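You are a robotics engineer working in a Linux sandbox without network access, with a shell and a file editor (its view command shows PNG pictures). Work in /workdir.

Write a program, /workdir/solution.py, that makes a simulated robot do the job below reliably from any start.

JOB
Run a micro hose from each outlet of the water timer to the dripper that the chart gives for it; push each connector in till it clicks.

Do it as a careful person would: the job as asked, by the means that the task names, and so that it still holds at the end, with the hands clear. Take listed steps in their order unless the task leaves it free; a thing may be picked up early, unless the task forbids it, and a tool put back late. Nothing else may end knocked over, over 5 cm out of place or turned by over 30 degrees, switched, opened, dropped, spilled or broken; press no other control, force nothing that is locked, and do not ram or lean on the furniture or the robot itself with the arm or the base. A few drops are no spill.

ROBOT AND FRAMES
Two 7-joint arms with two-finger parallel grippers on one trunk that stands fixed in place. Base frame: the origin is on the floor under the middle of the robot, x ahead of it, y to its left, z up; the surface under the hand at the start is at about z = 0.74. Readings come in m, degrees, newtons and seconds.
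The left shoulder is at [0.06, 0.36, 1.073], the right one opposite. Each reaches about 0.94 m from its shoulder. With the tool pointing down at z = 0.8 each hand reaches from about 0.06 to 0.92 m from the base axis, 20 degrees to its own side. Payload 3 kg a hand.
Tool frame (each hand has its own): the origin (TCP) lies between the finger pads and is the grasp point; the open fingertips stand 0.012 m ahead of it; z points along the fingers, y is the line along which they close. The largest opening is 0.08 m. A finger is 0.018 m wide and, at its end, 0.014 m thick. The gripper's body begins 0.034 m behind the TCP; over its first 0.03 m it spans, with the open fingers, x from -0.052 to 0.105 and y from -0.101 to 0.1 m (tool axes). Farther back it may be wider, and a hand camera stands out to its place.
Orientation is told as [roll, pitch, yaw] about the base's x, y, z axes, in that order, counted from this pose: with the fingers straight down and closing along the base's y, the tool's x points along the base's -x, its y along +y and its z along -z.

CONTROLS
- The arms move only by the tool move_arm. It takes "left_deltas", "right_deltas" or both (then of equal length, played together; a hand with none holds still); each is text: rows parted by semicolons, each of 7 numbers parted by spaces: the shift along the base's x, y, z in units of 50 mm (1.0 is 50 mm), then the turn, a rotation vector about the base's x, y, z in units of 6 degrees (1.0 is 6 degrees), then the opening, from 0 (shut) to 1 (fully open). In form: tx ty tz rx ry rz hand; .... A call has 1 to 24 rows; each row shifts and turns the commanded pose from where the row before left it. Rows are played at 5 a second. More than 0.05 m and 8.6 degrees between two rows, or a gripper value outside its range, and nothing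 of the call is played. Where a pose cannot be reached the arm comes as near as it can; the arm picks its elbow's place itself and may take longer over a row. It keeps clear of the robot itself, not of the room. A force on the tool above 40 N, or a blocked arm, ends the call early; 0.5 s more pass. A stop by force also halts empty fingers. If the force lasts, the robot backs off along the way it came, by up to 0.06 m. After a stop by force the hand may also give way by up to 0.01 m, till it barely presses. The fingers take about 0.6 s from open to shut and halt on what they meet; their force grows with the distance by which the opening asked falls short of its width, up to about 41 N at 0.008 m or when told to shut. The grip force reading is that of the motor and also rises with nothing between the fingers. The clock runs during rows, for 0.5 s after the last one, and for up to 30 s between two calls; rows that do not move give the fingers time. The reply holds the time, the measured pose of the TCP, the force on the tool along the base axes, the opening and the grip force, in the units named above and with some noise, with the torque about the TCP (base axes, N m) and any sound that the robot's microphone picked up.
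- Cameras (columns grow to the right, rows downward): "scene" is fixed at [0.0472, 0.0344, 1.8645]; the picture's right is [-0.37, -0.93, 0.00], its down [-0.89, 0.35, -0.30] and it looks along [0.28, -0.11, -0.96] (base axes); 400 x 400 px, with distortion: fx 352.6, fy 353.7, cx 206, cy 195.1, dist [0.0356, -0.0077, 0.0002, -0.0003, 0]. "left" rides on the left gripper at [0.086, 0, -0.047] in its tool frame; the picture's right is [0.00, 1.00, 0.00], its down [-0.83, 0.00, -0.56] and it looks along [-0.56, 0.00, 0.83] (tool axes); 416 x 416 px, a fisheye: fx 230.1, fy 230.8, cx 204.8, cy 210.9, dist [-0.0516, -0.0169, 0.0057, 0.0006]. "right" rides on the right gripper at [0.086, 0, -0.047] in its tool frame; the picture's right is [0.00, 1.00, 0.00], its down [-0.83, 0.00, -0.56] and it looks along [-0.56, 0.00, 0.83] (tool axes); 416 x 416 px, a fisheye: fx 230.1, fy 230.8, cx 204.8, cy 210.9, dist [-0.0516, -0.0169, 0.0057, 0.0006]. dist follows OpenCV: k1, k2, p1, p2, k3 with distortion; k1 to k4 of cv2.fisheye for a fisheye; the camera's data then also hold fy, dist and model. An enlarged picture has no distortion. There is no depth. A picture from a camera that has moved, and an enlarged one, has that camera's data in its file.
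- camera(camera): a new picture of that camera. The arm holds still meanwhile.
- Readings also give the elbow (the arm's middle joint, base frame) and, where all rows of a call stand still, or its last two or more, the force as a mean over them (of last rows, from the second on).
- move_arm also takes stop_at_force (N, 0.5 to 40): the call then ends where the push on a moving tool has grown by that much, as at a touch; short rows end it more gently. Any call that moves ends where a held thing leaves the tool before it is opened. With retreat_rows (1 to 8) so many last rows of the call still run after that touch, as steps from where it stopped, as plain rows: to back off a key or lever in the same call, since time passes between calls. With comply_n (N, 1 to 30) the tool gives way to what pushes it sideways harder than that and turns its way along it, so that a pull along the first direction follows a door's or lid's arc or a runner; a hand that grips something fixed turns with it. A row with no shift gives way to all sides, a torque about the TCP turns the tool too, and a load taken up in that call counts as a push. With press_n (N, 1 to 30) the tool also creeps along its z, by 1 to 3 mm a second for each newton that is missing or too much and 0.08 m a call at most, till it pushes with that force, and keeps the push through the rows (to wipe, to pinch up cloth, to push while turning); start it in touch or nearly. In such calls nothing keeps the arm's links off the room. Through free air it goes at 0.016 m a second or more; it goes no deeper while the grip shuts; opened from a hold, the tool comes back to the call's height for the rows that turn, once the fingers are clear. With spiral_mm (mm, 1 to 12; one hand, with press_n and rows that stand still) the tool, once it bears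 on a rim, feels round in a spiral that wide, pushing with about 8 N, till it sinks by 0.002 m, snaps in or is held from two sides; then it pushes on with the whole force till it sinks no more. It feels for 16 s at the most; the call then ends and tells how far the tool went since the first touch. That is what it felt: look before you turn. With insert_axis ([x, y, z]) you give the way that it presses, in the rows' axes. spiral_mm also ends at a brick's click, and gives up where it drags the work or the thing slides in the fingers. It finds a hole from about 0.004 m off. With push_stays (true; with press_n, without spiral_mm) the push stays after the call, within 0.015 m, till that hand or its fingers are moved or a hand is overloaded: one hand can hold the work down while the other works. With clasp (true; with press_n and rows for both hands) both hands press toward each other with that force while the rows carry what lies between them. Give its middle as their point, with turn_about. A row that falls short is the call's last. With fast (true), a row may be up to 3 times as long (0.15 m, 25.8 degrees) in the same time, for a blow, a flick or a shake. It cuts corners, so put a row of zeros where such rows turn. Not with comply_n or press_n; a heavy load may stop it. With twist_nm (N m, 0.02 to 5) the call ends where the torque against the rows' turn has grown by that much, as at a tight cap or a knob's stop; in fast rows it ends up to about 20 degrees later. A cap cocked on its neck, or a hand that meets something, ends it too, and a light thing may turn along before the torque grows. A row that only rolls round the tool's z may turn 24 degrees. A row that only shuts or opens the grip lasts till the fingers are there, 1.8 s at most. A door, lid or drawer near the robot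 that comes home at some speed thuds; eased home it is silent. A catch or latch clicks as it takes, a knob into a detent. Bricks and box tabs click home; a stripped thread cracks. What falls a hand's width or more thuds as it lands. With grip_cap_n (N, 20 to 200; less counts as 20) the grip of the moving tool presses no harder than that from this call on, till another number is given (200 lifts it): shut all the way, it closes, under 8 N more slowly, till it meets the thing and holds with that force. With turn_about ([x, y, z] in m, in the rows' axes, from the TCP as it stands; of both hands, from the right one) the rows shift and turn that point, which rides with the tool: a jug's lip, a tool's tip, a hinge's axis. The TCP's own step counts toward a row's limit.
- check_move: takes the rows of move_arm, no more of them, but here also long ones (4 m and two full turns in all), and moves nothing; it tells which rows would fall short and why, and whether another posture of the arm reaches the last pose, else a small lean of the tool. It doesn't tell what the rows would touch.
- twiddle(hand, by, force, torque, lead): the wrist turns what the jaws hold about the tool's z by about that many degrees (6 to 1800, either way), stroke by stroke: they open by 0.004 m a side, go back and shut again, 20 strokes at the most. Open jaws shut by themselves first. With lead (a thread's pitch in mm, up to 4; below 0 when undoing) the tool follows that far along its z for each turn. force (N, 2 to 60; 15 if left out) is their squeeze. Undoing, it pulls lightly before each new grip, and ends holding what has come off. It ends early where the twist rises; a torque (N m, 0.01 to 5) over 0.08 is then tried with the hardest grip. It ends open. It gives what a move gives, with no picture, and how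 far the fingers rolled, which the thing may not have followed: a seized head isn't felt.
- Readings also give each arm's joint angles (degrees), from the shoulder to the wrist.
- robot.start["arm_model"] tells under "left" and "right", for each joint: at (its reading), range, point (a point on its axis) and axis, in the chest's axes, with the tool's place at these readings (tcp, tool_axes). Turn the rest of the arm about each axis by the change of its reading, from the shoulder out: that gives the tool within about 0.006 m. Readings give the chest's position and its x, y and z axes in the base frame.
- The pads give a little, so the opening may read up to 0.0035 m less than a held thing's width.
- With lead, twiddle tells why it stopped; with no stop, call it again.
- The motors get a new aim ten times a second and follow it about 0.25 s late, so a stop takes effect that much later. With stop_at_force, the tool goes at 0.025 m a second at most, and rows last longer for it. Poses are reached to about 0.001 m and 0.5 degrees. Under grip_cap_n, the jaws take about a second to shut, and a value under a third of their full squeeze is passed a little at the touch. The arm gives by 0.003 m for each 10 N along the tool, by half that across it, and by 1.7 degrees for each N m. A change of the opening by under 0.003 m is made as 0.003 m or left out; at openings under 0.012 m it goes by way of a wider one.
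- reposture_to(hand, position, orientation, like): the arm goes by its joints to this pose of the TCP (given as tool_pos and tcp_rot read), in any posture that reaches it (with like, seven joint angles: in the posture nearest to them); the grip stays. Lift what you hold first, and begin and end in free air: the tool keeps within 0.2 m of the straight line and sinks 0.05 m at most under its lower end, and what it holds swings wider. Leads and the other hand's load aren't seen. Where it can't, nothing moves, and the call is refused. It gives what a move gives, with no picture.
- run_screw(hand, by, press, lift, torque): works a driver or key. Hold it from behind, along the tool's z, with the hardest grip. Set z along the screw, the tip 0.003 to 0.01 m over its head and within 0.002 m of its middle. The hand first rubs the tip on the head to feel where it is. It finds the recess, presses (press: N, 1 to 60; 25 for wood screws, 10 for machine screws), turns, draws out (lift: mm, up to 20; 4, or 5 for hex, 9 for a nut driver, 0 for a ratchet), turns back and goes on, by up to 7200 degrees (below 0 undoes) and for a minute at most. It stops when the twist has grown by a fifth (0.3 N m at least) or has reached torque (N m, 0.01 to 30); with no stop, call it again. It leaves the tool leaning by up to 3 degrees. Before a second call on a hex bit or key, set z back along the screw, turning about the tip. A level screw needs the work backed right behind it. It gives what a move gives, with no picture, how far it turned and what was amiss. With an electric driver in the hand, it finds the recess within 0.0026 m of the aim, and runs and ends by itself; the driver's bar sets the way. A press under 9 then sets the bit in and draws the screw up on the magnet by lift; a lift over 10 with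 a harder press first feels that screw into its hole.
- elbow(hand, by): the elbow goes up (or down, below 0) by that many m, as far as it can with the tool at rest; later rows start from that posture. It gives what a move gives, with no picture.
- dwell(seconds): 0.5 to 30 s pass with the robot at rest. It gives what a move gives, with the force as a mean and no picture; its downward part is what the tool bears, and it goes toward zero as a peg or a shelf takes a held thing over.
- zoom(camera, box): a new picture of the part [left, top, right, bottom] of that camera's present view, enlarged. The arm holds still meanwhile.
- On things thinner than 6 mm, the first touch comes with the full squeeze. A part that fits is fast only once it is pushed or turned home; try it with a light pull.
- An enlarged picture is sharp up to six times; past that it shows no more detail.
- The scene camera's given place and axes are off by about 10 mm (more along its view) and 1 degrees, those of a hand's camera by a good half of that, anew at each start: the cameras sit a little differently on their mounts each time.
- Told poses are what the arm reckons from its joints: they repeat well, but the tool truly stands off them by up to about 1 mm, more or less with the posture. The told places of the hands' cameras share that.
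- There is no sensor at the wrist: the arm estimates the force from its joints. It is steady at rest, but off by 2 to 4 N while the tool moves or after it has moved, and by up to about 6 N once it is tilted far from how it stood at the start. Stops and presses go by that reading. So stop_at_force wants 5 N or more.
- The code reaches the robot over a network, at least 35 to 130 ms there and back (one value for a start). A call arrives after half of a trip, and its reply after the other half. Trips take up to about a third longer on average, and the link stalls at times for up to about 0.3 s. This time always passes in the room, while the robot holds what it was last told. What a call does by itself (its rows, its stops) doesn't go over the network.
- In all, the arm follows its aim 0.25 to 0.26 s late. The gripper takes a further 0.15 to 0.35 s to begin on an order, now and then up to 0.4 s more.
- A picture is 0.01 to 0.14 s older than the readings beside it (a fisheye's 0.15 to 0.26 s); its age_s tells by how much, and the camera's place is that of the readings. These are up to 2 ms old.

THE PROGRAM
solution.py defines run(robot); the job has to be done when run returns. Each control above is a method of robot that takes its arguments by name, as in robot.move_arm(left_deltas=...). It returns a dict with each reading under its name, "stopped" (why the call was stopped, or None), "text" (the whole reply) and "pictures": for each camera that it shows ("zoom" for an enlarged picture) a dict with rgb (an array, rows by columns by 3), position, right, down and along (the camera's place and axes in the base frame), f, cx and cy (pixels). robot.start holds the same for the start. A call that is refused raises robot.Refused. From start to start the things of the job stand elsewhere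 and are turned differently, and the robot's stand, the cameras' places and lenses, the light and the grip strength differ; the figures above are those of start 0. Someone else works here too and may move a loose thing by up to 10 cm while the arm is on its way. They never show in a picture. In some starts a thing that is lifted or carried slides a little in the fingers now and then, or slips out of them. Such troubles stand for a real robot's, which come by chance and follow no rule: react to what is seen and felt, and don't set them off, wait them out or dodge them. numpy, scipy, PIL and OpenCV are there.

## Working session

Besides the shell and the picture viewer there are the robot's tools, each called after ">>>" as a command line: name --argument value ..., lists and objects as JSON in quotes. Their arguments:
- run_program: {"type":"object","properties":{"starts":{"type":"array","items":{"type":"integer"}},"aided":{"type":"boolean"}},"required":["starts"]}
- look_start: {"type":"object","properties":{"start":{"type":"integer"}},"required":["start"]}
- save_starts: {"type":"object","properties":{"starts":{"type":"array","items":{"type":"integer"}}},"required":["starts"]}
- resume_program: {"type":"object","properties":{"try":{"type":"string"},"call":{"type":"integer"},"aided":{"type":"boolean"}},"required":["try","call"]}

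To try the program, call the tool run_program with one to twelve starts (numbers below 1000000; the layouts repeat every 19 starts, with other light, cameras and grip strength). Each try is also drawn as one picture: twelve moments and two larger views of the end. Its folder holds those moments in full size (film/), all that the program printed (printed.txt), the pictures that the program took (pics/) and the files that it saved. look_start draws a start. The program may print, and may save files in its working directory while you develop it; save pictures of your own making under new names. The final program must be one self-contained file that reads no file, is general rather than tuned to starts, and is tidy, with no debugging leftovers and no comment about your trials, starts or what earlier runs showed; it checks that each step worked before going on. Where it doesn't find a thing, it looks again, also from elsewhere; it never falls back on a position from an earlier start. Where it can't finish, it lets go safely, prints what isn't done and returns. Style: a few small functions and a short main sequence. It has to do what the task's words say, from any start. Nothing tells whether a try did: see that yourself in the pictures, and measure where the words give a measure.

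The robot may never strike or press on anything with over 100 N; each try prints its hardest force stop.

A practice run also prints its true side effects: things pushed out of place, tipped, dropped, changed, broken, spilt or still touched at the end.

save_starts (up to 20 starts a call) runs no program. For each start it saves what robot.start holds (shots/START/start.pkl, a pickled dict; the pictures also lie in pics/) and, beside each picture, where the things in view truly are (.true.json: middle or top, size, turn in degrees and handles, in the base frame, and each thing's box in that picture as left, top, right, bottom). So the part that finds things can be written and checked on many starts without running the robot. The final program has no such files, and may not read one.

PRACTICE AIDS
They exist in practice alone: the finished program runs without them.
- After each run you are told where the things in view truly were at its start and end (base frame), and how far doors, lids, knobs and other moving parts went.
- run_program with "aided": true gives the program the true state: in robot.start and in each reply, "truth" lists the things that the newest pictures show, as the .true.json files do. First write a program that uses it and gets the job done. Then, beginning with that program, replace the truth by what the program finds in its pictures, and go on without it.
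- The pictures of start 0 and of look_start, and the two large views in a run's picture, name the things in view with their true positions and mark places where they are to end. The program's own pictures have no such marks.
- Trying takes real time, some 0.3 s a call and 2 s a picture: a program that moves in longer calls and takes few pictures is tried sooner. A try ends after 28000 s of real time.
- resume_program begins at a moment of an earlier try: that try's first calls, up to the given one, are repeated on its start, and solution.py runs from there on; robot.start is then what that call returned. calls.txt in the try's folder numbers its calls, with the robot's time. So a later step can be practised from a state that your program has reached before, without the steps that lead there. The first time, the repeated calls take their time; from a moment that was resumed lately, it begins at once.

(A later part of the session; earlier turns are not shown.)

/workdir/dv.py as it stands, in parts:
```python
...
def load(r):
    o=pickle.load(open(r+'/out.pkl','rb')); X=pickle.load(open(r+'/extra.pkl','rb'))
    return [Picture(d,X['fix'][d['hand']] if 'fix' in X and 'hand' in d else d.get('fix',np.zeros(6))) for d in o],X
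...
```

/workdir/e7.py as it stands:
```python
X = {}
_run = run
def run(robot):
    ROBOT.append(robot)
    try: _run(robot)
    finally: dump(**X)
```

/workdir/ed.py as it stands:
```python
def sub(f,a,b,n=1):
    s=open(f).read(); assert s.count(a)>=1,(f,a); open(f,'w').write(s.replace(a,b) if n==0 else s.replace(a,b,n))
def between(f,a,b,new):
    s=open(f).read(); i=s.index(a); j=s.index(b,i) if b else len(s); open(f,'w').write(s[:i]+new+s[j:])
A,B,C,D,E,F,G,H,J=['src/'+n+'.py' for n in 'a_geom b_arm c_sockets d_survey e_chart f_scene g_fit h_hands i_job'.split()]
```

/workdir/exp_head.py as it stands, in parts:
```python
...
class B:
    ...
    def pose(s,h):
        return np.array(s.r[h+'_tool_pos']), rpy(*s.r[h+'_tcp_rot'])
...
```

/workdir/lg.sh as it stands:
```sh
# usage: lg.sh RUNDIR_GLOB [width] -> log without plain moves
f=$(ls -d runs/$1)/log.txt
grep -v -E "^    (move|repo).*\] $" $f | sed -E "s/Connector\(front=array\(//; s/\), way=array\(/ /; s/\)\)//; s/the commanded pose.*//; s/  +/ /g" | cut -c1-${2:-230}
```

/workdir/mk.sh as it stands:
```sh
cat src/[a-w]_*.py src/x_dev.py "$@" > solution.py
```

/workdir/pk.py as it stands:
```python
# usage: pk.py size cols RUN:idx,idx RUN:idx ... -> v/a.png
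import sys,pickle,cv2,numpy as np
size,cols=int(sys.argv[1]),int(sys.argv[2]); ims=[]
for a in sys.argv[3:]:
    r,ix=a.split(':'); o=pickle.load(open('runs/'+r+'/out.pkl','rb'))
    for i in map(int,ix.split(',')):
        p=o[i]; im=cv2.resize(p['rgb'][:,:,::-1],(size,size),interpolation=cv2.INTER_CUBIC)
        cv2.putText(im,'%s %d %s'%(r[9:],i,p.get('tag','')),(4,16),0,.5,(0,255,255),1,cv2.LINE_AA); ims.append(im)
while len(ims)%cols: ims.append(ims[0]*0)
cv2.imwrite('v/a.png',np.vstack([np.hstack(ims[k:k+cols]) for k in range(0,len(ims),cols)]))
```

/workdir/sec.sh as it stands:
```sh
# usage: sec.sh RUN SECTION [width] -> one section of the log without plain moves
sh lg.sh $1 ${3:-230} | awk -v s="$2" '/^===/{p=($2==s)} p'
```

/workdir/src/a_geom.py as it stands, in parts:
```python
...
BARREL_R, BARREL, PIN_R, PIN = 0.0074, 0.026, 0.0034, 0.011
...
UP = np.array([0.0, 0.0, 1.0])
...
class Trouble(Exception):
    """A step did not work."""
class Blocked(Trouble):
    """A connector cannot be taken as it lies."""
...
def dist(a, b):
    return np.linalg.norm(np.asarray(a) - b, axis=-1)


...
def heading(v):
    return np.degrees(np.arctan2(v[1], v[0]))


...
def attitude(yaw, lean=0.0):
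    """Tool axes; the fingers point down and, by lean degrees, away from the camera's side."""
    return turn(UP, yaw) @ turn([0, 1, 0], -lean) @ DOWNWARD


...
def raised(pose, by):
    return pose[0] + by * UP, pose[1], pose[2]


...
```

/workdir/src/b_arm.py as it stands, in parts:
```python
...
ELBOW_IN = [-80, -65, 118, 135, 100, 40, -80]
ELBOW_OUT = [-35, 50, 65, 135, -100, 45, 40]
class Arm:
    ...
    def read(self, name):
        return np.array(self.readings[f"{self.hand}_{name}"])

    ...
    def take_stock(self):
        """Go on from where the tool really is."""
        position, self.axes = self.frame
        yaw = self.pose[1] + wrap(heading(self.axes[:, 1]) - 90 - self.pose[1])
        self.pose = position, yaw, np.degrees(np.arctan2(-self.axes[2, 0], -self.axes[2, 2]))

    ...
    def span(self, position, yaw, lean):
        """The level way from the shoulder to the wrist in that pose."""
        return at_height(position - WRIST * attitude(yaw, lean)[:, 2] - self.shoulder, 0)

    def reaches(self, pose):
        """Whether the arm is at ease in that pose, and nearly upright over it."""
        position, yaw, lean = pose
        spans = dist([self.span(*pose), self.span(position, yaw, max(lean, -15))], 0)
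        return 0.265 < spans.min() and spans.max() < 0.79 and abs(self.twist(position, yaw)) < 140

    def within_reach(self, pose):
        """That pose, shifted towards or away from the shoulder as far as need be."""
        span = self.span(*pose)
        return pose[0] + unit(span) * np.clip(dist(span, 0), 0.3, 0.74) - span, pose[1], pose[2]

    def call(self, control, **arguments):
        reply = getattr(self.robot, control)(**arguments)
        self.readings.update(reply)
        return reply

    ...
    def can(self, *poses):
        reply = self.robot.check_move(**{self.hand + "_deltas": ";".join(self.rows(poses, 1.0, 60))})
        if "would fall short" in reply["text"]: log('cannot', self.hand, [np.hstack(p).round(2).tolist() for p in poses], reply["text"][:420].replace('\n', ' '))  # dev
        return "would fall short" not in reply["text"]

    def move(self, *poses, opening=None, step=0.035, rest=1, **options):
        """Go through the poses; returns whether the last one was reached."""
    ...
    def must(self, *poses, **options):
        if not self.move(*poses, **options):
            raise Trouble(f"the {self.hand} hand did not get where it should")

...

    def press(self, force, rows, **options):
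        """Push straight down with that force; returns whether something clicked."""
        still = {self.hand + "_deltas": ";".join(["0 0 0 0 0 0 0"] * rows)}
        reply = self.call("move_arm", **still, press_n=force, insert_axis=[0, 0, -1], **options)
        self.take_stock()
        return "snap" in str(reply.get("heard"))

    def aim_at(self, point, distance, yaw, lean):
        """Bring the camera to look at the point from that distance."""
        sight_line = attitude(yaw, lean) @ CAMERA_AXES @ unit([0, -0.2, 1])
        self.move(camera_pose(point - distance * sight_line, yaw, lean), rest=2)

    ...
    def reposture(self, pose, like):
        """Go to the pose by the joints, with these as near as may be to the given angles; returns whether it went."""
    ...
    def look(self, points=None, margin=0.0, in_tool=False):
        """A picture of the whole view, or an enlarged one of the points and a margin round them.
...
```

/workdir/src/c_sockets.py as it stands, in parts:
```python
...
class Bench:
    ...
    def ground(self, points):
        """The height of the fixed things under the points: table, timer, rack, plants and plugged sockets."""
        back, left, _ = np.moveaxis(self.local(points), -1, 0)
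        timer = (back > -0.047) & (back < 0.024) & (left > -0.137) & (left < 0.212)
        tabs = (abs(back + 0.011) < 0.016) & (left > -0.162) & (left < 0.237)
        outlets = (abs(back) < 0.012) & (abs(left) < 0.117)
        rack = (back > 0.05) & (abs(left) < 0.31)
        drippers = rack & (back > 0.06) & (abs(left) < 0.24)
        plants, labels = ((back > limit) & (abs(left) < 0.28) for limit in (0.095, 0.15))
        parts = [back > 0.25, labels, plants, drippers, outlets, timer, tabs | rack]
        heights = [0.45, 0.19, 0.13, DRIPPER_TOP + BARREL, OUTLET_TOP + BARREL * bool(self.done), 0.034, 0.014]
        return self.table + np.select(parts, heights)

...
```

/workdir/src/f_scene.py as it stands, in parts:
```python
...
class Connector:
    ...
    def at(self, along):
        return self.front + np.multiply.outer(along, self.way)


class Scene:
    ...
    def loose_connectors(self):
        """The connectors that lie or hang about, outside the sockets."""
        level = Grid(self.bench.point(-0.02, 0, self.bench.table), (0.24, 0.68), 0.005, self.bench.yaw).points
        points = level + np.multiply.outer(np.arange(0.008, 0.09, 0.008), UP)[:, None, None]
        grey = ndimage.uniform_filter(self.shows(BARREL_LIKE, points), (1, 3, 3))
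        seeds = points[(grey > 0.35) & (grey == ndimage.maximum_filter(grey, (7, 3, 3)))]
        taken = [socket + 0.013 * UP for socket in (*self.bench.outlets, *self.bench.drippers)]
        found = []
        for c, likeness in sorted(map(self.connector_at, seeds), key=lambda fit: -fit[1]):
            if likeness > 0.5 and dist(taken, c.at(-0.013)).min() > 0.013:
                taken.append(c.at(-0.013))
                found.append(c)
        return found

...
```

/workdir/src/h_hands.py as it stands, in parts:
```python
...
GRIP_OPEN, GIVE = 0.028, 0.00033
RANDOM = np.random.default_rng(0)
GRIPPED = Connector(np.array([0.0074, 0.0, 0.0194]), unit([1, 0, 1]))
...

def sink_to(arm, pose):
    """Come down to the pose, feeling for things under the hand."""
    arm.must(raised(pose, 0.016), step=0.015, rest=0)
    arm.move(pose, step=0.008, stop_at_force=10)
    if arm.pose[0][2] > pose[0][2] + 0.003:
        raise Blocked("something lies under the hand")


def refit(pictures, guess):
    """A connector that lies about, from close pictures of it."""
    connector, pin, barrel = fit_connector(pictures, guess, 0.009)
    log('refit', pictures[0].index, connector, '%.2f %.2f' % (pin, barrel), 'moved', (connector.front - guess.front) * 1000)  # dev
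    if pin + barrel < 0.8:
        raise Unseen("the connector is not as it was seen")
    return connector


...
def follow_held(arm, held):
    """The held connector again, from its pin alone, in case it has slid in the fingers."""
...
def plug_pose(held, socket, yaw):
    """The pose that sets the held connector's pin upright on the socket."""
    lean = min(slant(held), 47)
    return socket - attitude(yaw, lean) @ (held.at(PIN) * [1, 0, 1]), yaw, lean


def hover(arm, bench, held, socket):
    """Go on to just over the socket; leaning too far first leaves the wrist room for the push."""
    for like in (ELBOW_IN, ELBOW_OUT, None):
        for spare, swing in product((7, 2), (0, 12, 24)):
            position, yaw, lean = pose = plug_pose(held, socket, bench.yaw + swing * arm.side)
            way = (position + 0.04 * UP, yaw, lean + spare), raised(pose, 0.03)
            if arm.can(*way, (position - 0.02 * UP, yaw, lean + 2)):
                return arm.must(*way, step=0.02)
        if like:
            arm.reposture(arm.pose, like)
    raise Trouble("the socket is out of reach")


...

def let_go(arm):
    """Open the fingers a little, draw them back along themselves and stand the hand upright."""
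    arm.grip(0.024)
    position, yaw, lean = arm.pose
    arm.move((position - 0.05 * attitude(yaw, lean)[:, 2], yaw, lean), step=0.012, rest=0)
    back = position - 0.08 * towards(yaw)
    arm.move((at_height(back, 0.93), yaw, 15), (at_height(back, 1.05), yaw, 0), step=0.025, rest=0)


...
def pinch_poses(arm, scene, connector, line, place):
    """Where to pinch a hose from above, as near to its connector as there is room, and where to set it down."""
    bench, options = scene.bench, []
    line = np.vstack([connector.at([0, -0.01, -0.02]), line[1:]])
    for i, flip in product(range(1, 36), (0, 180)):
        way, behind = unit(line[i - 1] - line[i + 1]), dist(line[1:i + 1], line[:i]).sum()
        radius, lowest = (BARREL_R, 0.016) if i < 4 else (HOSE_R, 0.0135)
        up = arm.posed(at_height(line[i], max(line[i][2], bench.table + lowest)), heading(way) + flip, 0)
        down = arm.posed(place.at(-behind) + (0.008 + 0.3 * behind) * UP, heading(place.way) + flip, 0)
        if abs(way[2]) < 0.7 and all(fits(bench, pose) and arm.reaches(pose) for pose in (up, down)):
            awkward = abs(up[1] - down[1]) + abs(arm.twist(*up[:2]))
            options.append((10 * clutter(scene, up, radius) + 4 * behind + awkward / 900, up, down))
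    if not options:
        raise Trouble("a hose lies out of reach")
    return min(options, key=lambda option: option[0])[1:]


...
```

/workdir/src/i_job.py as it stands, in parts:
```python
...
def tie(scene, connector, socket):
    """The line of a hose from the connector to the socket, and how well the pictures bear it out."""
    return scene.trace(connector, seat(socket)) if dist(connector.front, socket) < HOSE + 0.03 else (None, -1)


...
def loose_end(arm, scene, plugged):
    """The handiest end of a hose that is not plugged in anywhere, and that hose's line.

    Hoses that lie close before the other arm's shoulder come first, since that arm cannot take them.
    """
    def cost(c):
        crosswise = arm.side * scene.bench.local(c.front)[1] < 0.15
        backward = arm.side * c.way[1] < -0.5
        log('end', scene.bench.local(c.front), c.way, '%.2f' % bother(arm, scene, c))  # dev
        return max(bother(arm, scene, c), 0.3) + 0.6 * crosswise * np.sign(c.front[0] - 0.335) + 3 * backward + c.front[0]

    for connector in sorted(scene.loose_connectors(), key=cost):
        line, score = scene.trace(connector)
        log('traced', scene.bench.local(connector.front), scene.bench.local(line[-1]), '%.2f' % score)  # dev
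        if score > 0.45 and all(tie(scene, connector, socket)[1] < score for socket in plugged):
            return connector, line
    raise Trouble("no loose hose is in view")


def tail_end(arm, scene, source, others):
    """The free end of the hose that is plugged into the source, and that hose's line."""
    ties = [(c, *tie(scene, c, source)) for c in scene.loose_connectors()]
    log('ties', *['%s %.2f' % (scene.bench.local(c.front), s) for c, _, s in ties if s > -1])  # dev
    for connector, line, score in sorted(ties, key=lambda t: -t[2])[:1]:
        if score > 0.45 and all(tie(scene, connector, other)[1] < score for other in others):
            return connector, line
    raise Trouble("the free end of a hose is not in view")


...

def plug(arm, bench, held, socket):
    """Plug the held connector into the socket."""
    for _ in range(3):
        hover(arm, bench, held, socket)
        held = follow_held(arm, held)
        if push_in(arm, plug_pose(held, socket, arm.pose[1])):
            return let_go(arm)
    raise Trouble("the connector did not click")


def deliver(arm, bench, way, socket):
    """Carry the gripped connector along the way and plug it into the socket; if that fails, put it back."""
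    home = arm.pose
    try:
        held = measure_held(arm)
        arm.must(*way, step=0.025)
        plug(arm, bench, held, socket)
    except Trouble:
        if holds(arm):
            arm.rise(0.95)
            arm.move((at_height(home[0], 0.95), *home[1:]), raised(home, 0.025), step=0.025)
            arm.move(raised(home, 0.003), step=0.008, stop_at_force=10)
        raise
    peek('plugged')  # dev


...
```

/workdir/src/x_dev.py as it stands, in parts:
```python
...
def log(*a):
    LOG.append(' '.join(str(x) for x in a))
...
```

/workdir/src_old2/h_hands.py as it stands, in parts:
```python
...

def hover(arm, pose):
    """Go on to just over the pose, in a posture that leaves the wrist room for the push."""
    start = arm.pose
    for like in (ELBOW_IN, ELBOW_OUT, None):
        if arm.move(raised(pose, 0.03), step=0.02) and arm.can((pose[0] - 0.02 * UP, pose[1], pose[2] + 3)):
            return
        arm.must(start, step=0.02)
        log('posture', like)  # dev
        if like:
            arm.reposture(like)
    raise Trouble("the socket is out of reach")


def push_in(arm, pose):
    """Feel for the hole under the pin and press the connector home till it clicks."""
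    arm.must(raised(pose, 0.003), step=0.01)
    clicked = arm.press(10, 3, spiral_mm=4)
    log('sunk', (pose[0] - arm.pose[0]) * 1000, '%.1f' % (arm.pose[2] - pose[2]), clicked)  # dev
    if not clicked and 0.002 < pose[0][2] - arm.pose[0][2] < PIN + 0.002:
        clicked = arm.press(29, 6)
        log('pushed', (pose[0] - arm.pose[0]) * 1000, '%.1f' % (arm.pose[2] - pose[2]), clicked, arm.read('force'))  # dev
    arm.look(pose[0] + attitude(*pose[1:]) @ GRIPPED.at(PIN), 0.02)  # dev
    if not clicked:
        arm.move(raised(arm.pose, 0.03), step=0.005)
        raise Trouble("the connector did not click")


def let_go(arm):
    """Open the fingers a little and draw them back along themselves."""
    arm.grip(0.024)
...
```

```bash
cd /workdir; for s in 21 30; do awk '/^=== D2/{p=1} p&&/^pushed/{n++} p&&n>=3{print; m++} m>6{exit}' runs/023_start$s/log.txt | sed -E 's/  +/ /g' | cut -c1-170; echo; done; grep -h -B8 "something lies under" runs/023_start24/log.txt | grep "stopped in" | sed -E 's/  +/ /g' | cut -c1-110;  grep -n -A1 "something lies under" runs/023_start24/log.txt | grep -E "peek|lay_out" | cut -c1-200; python pk.py 400 3 023_start24:39,121,122 023_start21:112,113 023_start30:79
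```

```text
pushed [1.108 0.9715 6.3086] 1.9 False [-1.8 7. 29.3]
 move l 839.4 [0.4844, -0.106, 0.8233] [0.5, -45.2, 0.1] F [-0.1, 4.7, 9.9] w 0.0134 q [-57, -83, 114, 116, 77, 21, 22] 
eased [-0.1 4.7 9.9]
 move l 841.8 [0.4852, -0.1062, 0.8481] [-0.2, -44.5, 0.3] F [2.7, 0.7, -2.3] w 0.0134 q [-56, -80, 112, 118, 76, 22, 20] 
 move l 843.0 [0.485, -0.1059, 0.9512] [-0.2, -44.4, 0.3] F [1.9, 0.8, -2.6] w 0.0134 q [-51, -75, 100, 121, 68, 30, 20] 
 move l 847.4 [0.2758, 0.265, 0.949] [0.3, 42.8, -86.0] F [2.2, -0.7, -2.8] w 0.0134 q [-16, -55, 71, 165, 17, 72, -67] 
 move l 849.6 [0.2768, 0.2639, 0.78] [-0.2, 42.5, -86.3] F [1.0, -0.2, -1.2] w 0.0134 q [-53, -44, 118, 162, 30, 42, -59] 

pushed [-1.0324 0.1248 7.8406] 1.2 False [-7.2 7.4 30.2]
 move l 505.8 [0.7344, -0.0055, 0.8211] [0.3, -44.1, -0.4] F [-2.5, 3.5, 13.5] w 0.0136 q [44, 52, -22, 90, -65, 7, 98] 
eased [-2.5 3.5 13.5]
 move l 508.1 [0.7341, -0.0053, 0.8437] [-0.1, -43.4, -0.1] F [2.9, 1.1, -1.3] w 0.0136 q [43, 49, -20, 92, -63, 9, 94] 
 move l 509.4 [0.7341, -0.0047, 0.95] [-0.1, -43.4, 0.0] F [0.6, 0.3, -3.5] w 0.0136 q [38, 36, -12, 97, -55, 16, 79] 
 move l 514.0 [0.5988, 0.4115, 0.9501] [0.0, 42.9, -97.5] F [3.5, -0.1, -0.4] w 0.0136 q [-19, 12, 25, 127, -60, 59, -52] 
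 move l 516.2 [0.5999, 0.4103, 0.7801] [-0.2, 43.0, -97.4] F [2.4, 0.2, -1.6] w 0.0136 q [-16, 35, 20, 121, -77, 56, -33] 

 move r 205.2 [0.2524, -0.029, 0.7598] [0.2, 45.1, 92.5] F [-0.8, -0.4, 6.8] w 0.0276 q [44, 35, 22, 126, -32,
 move r 747.1 [0.4469, -0.4814, 0.7624] [-0.1, 43.4, 108.2] F [0.7, 1.9, 1.1] w 0.0276 q [20, 25, -27, 147, -1
 move r 811.1 [0.4042, -0.5018, 0.7601] [0.1, 44.0, 98.5] F [1.2, -1.4, -0.2] w 0.028 q [13, 23, -23, 151, -99
123-lay_out [-0.1652  0.002   0.7519] [-0.1655  0.012   0.7564] 91.96712589049613 -> [-0.1647 -0.0756  0.7588] 92.0
137-peek 40 trouble
501-lay_out [ 0.0348 -0.4522  0.7475] [ 0.0314 -0.4428  0.7564] 110.3987588333832 -> [-0.0131 -0.4614  0.7588] 99.99999999999997
515-peek 122 trouble
545-lay_out [-0.0106 -0.4728  0.7482] [-0.0127 -0.463   0.7564] 101.9115579537814 -> [ 0.0169 -0.534   0.7588] 77.99999999999997
559-peek 131 trouble
```

View /workdir/v/a.png

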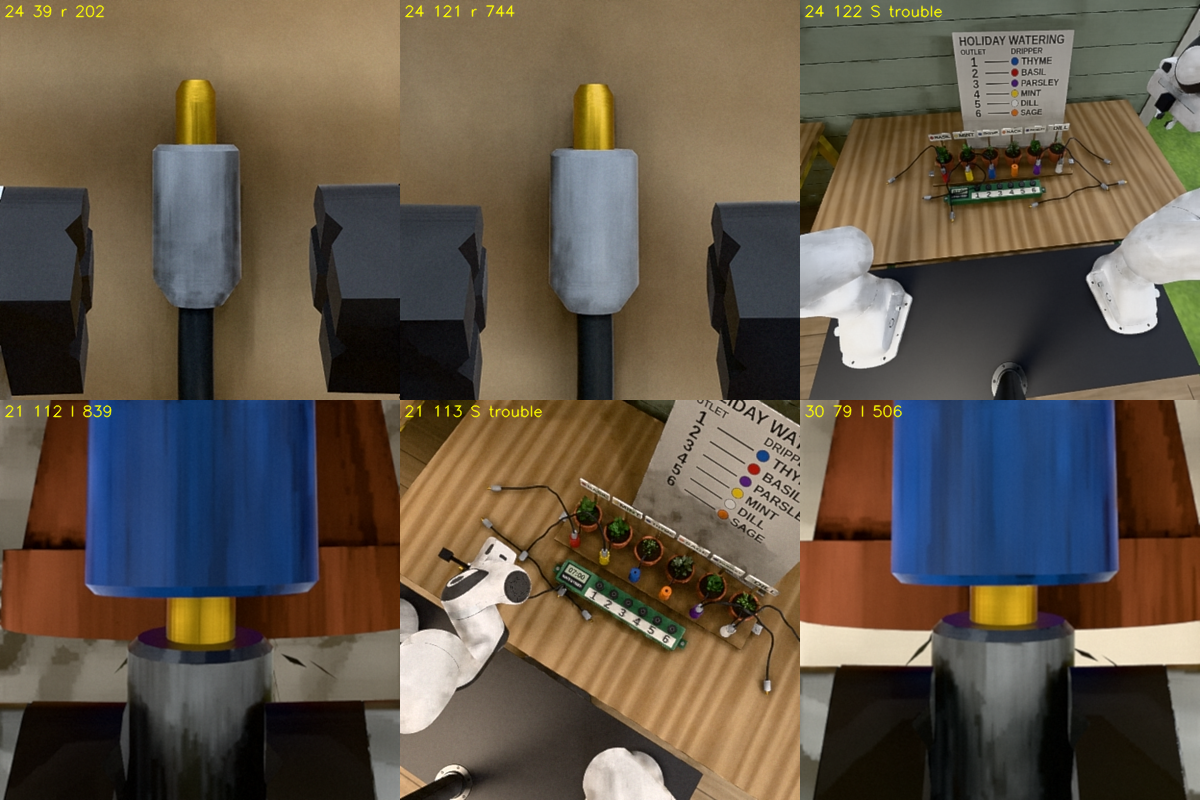

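```bash
cd /workdir; time python t24.py 023_start30:O2,O1,O4 023_start24:O2,O1,O4 023_start21:O2,O1,O4 023_start35:O2,O1,O4 023_start23:O2,O1,O4 023_start20:O2,O1,O4 | sed 's/start//; s/0\././g'
```

```text
30 O2 112 (.10 .50 L.8 f.58 D0:.70) (.00 .37 L.8 f.37 D1:.45) (-.11 .19 L.8 f.42 D2:.61 D3:.16) (-.08 -.19 L.8 f.26 D3:.39 D2:.24) (-.01 -.38 L.9 f.55 D4:.51) (.10 -.50 L.8 f.70 D5:.83)
30 O1 156 (.10 .50 L.8 f.53 D0:.66) (.00 .37 L.9 f.14 D1:.37) (-.01 -.38 L.9 f.38 D4:.58) (.10 -.50 L.8 f.69 D5:.80)
30 O4 226 (.10 .50 L.9 f.59 D0:.70) (.00 .37 L.9 f.33) (-.01 -.38 L.9 f.75 D4:.90) (.10 -.50 L.9 f.69 D5:.85)
24 O2 144 (.09 .45 L.8 f.70 D0:.80 D1:.29) (-.00 .31 L1.0 f.57 D1:.68 D2:.28) (-.11 .20 L1.0 f.65 D2:.80 D3:.34) (-.07 -.22 L1.0 f.81 D3:.91 D2:.16) (-.04 -.39 L.9 f.75 D4:.90) (.09 -.45 L.9 f.75 D5:.91 D4:.21)
24 O1 172 (.09 .46 L.9 f.68 D0:.82 D1:.16) (-.01 .30 L1.0 f.68 D1:.68) (-.04 -.39 L.9 f.71 D4:.88) (.09 -.45 L.9 f.75 D5:.89 D4:.19)
24 O4 242 (.09 .46 L.9 f.71 D0:.82) (-.01 .30 L1.0 f.63) (-.04 -.39 L1.0 f.77 D4:.91) (.09 -.45 L1.0 f.75 D5:.91 D4:.27)
21 O2 162 (.08 .50 L.7 f.62 D0:.77) (-.05 .32 L.9 f.59 D1:.68 D2:.23) (-.09 .30 L1.0 f.51 D2:.66) (-.11 -.23 L1.0 f.72 D3:.81) (-.01 -.38 L.9 f.71 D4:.86) (.10 -.49 L.7 f.65 D5:.77)
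21 O1 193 (.09 .51 L.9 f.69 D0:.78) (-.05 .33 L.9 f.60 D1:.72) (-.01 -.38 L.9 f.63 D4:.82) (.10 -.49 L.8 f.59 D5:.74)
21 O4 205 (.08 .50 L.9 f.75 D0:.84) (-.01 -.38 L.9 f.73 D4:.88) (.11 -.49 L.9 f.68 D5:.81)
35 O2 117 (.09 .49 L.7 f.80 D0:.92) (.00 .36 L.9 f.77 D1:.87) (-.10 .21 L1.0 f.73 D2:.86 D3:.27) (-.07 -.20 L1.0 f.82 D3:.91) (.01 -.37 L.9 f.74 D4:.90 D5:.25) (.09 -.44 L.9 f.73 D5:.89 D4:.38)
35 O1 148 (.09 .49 L.7 f.84 D0:.92) (.00 .36 L.9 f.80 D1:.87) (.21 -.03 z.84 L.6 f.12) (.01 -.37 L.8 f.78 D4:.90 D5:.17) (.09 -.44 L.9 f.75 D5:.86 D4:.37)
35 O4 160 (.09 .49 L.9 f.79 D0:.89) (.01 -.37 L.9 f.78 D4:.90) (.09 -.44 L.9 f.70 D5:.84 D4:.39)
23 O2 92 (.04 .48 L.9 f.73 D0:.86) (.01 .37 L.9 f.33 D1:.61) (-.11 .21 L1.0 f.74 D2:.88 D3:.29) (-.07 -.21 L1.0 f.62 D3:.83 D2:.18) (-.00 -.37 L.9 f.43 D4:.73) (.09 -.50 L.9 f.76 D5:.90)
23 O1 123 (.04 .48 L.9 f.71 D0:.85) (.01 .37 L1.0 f.46 D1:.56) (-.00 -.37 L.9 f.59 D4:.74) (.09 -.50 L.8 f.77 D5:.90)
23 O4 146 (.04 .48 L.9 f.72 D0:.84) (-.00 -.37 L.9 f.80 D4:.91 D5:.33) (.09 -.50 L.9 f.71 D5:.87)
20 O2 101 (.09 .47 L.8 f.59 D0:.69 D1:.12) (-.00 .34 L.8 f.66 D1:.69 D2:.20) (-.10 .21 L.8 f.58 D2:.73 D3:.14) (-.08 -.19 L.9 f.76 D3:.86 D2:.16) (.02 -.38 L.9 f.64 D4:.84) (.10 -.48 L.9 f.62 D5:.76)
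20 O1 132 (.09 .47 L.8 f.54 D0:.64) (-.00 .34 L.8 f.38 D1:.59) (.01 -.38 L.8 f.73 D4:.85) (.10 -.48 L.8 f.64 D5:.77)
20 O4 151 (.09 .47 L.9 f.67 D0:.76) (.02 -.38 L.8 f.64 D4:.86) (.10 -.48 L.7 f.71 D5:.84)
real	1m51.300s
user	3m35.227s
sys	0m2.068s
```

```bash
cd /workdir; for f in runs/023_start2[134]/log.txt; do awk '/^===/{s=$2} /^held/{p=1} /^(slid|TROUBLE)/{if(p&&r)print "   ->", prev; p=0;r=0} p&&/^    repo/{print FILENAME, s; print last; print; r=1} /^    move/{last=$0; prev=$0}' $f; done | sed -E 's/  +/ /g; s/F \[[^]]*\]//' | cut -c1-140; sh sec.sh 023_start23 O1 260 | grep -B4 TROUBLE | cut -c1-260; python - <<'EOF'
import json
t=json.load(open('/workdir/shots/11/pics/000_scene.true.json'))['things']
print([(x['name'],{k:v for k,v in x.items() if k in('centre','top','size')}) for x in t if 'hose' not in x['name']][:8])
EOF
```

```text
runs/023_start21/log.txt O5
 move r 2459.5 [0.359, -0.2131, 0.9205] [-0.2, -19.9, 0.0]  w 0.0134 q [63, -34, -48, 172, -72, 31, 80] 
 repo r 2464.8 [0.3595, -0.2126, 0.9205] [-0.1, -19.9, -0.1]  w 0.0134 q [-27, -77, 84, 170, 88, 59, -20] 
 -> move r 2468.0 [0.4105, -0.2134, 0.8445] [0.5, -47.3, -0.5]  w 0.0134 q [-34, -86, 120, 162, 142, 34, -32] 
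refit 130 [0.6273, 0.2729, 0.7477] [-0.7026, 0.56 , -0.4391] 0.92 0.90 moved [-0.103 0.0566 0.8666]
refit 131 [0.6271, 0.2729, 0.7471] [-0.7054, 0.5718, -0.4189] 0.97 0.85 moved [-0.1555 -0.0068 -0.6451]
held 132 [14.4229 -0.3552 24.8308] 46.5 0.95 0.85 0.0135
 move l 883.9 [0.6424, 0.243, 0.8874] [0.2, 16.1, -38.7] F [2.2, 0.7, 0.5] w 0.0 q [9, 29, 5, 105, -11, 62, -19] ['stopped in row 4 (left hand): the held thing left the tool; 
TROUBLE the left hand did not get where it should
[]
```

```bash
cd /workdir; cat > /tmp/e.py <<'EOF'
exec(open('ed.py').read())
between(B,'    def reaches(self, pose):','    def within_reach','''    def reaches(self, pose):
        """Whether the arm is at ease in that pose, and nearly upright over it, and clear of the other shoulder."""
        position, yaw, lean = pose
        spans = dist([self.span(*pose), self.span(position, yaw, max(lean, -15))], 0)
        clear = dist(self.other.span(*pose), 0) > 0.22 + abs(lean) / 500
        return clear and 0.265 < spans.min() and spans.max() < 0.79 and abs(self.twist(position, yaw)) < 140

''')
between(B,'    def press(self','    def aim_at','''    def press(self, force, rows=("0 0 0 0 0 0 0",) * 3, **options):
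        """Push straight down with that force through the rows; returns whether something clicked."""
        deltas = {self.hand + "_deltas": ";".join(rows)}
        reply = self.call("move_arm", **deltas, press_n=force, insert_axis=[0, 0, -1], **options)
        self.take_stock()
        return "snap" in str(reply.get("heard"))

''')
between(H,'def sink_to(','def refit(','''def sink_to(arm, pose):
    """Come down to the pose, feeling for things under the hand."""
    arm.must(raised(pose, 0.016), step=0.015, rest=0)
    for _ in range(2):
        arm.move(pose, step=0.008, stop_at_force=10)
        if arm.pose[0][2] < pose[0][2] + 0.002:
            return
        log('sink', (arm.pose[0] - pose[0]) * 1000, arm.read('force'), arm.read('torque'), arm.read('elbow'))  # dev
    raise Blocked("something lies under the hand")


''')
between(H,'def hover(','def let_go(','''def hover(arm, pose):
    """Go to just over the pose, if the arm can; leaning too far first leaves the wrist room for the push."""
    position, yaw, lean = pose
    for spare in (7, 2):
        way = (position + 0.04 * UP, yaw, lean + spare), raised(pose, 0.03)
        if arm.can(*way, (position - 0.02 * UP, yaw, lean + 2)):
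            return arm.move(*way, step=0.02)
    return False


def push_in(arm, held, pose):
    """Feel for the hole under the pin, then press and rock the connector home; returns whether it clicked."""
    position, yaw, lean = pose
    clicked = arm.move(raised(pose, 0.003), step=0.01) and arm.press(10, spiral_mm=4)
    log('sunk', (pose[0] - arm.pose[0]) * 1000, '%.1f' % (arm.pose[2] - pose[2]), clicked)  # dev
    for twist, tip in ROCKING:
        if not clicked and 0.002 < position[2] - arm.pose[0][2] < PIN + 0.004:
            rows = arm.rows([(arm.pose[0], yaw + twist, lean + tip)] * 5, 1.0, 2)
            clicked = arm.press(30, rows, turn_about=(arm.axes @ held.at(PIN / 2)).tolist())
            log('pushed', (pose[0] - arm.pose[0]) * 1000, '%.1f' % (arm.pose[2] - pose[2]), clicked, arm.read('force'))  # dev
    arm.move(raised(arm.pose, GIVE * max(arm.read("force")[2], 0)), step=0.005)
    log('eased', arm.read('force'))  # dev
    if not clicked:
        arm.look(pose[0] + attitude(*pose[1:]) @ GRIPPED.at(PIN), 0.02)  # dev
        arm.move(raised(arm.pose, 0.03), step=0.005)
    return clicked


''')
sub(H,'RANDOM = np','ROCKING = [(0, 2), (3, 4), (-3, 7), (3, 1), (-3, -2), (3, -5), (0, 3)]\nRANDOM = np')
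sub(H,'''    for i, flip in product(range(1, 36), (0, 180)):''','''    for i, flip, skew in product(range(1, 36), (0, 180), (0, -30, 30)):''')
sub(H,'heading(way) + flip, 0)','heading(way) + flip + skew, 0)')
sub(H,'abs(arm.twist(*up[:2]))\n','abs(arm.twist(*up[:2])) + 6 * abs(skew)\n')
between(C,'        plants, labels =','        parts =','''        plants = np.hypot(np.maximum(abs(left) - 0.225, 0), np.maximum(0.14 - back, 0)) < 0.046
        labels = (back > 0.15) & (abs(left) < 0.28)
''')
sub(F,'''        taken = [socket + 0.013 * UP for socket in (*self.bench.outlets, *self.bench.drippers)]
        found = []
''','''        sockets, found = np.vstack([self.bench.outlets, self.bench.drippers]), []
''')
sub(F,'''            if likeness > 0.5 and dist(taken, c.at(-0.013)).min() > 0.013:
                taken.append(c.at(-0.013))
                found.append(c)
''','''            in_socket = np.linalg.norm((sockets - c.at(-0.013)) / [0.014, 0.014, 0.035], axis=1).min() < 1
            if likeness > 0.5 and not in_socket and all(dist(c.at(-0.013), f.at(-0.013)) > 0.013 for f in found):
                found.append(c)
''')
sub(J,'tie(scene, connector, socket)[1] < score for socket in plugged','tie(scene, connector, socket)[1] < score - 0.1 for socket in plugged')
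sub(J,'''key=lambda t: -t[2])[:1]:
        if score > 0.45 and''','''key=lambda t: -t[2]):
        if score > 0.2 and''')
between(J,'def plug(arm','def deliver(','''def plug(arm, bench, held, socket):
    """Plug the held connector into the socket, trying other headings of the hand and postures of the arm."""
    before = arm.pose
    for like in (ELBOW_IN, ELBOW_OUT, None):
        for yaw in bench.yaw + arm.side * np.array([0, 12, 24]):
            if hover(arm, plug_pose(held, socket, yaw)):
                held = follow_held(arm, held)
                if push_in(arm, held, plug_pose(held, socket, yaw)):
                    return let_go(arm)
        arm.must(before, step=0.02)
        if like:
            arm.reposture(before, like)
    raise Trouble("the connector did not click")


''')
EOF
python /tmp/e.py && sh mk.sh e7.py && python -c "import solution"; python - <<'EOF'
import glob,json,numpy as np
# layouts: c_y from the run logs is unknown here, so list hose extents only
for s in range(19):
    t=json.load(open(f'/workdir/shots/{s}/pics/000_scene.true.json'))['things']
    c=np.array([x['centre'] for x in t if x['name']=='hose connector']); print(s,len(c),'x %.2f-%.2f y %.2f..%.2f'%(c[:,0].min(),c[:,0].max(),c[:,1].min(),c[:,1].max()),end=' | ')
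EOF
```

```text
0 10 x 0.20-0.48 y -0.53..0.43 | 1 10 x 0.26-0.41 y -0.56..0.33 | 2 10 x 0.21-0.41 y -0.60..0.34 | 3 10 x 0.26-0.40 y -0.51..0.33 | 4 10 x 0.41-0.58 y -0.55..0.34 | 5 10 x 0.24-0.38 y -0.53..0.41 | 6 10 x 0.30-0.45 y -0.54..0.32 | 7 10 x 0.27-0.40 y -0.58..0.27 | 8 10 x 0.21-0.35 y -0.53..0.34 | 9 10 x 0.31-0.45 y -0.52..0.41 | 10 10 x 0.27-0.39 y -0.53..0.35 | 11 10 x 0.45-0.68 y -0.53..0.42 | 12 10 x 0.32-0.47 y -0.53..0.35 | 13 10 x 0.21-0.39 y -0.49..0.41 | 14 10 x 0.26-0.44 y -0.58..0.28 | 15 10 x 0.21-0.37 y -0.48..0.44 | 16 10 x 0.26-0.40 y -0.63..0.28 | 17 10 x 0.26-0.51 y -0.64..0.31 | 18 10 x 0.27-0.42 y -0.57..0.36 | 
```

```bash
cd /workdir; ls -l --time-style=full-iso sol_023.py src_old3/a_geom.py runs/023_*/log.txt runs/024*/log.txt | awk '{print $7,$9}' | cut -c1-8,19-; cp solution.py sol_026.py
```

```text
00:17:01 runs/023_start20/log.txt
00:17:01 runs/023_start21/log.txt
00:17:01 runs/023_start23/log.txt
00:17:01 runs/023_start24/log.txt
00:17:01 runs/023_start30/log.txt
00:17:01 runs/023_start35/log.txt
00:21:59 runs/024_start21/log.txt
00:18:48 sol_023.py
22:15:54 src_old3/a_geom.py
```

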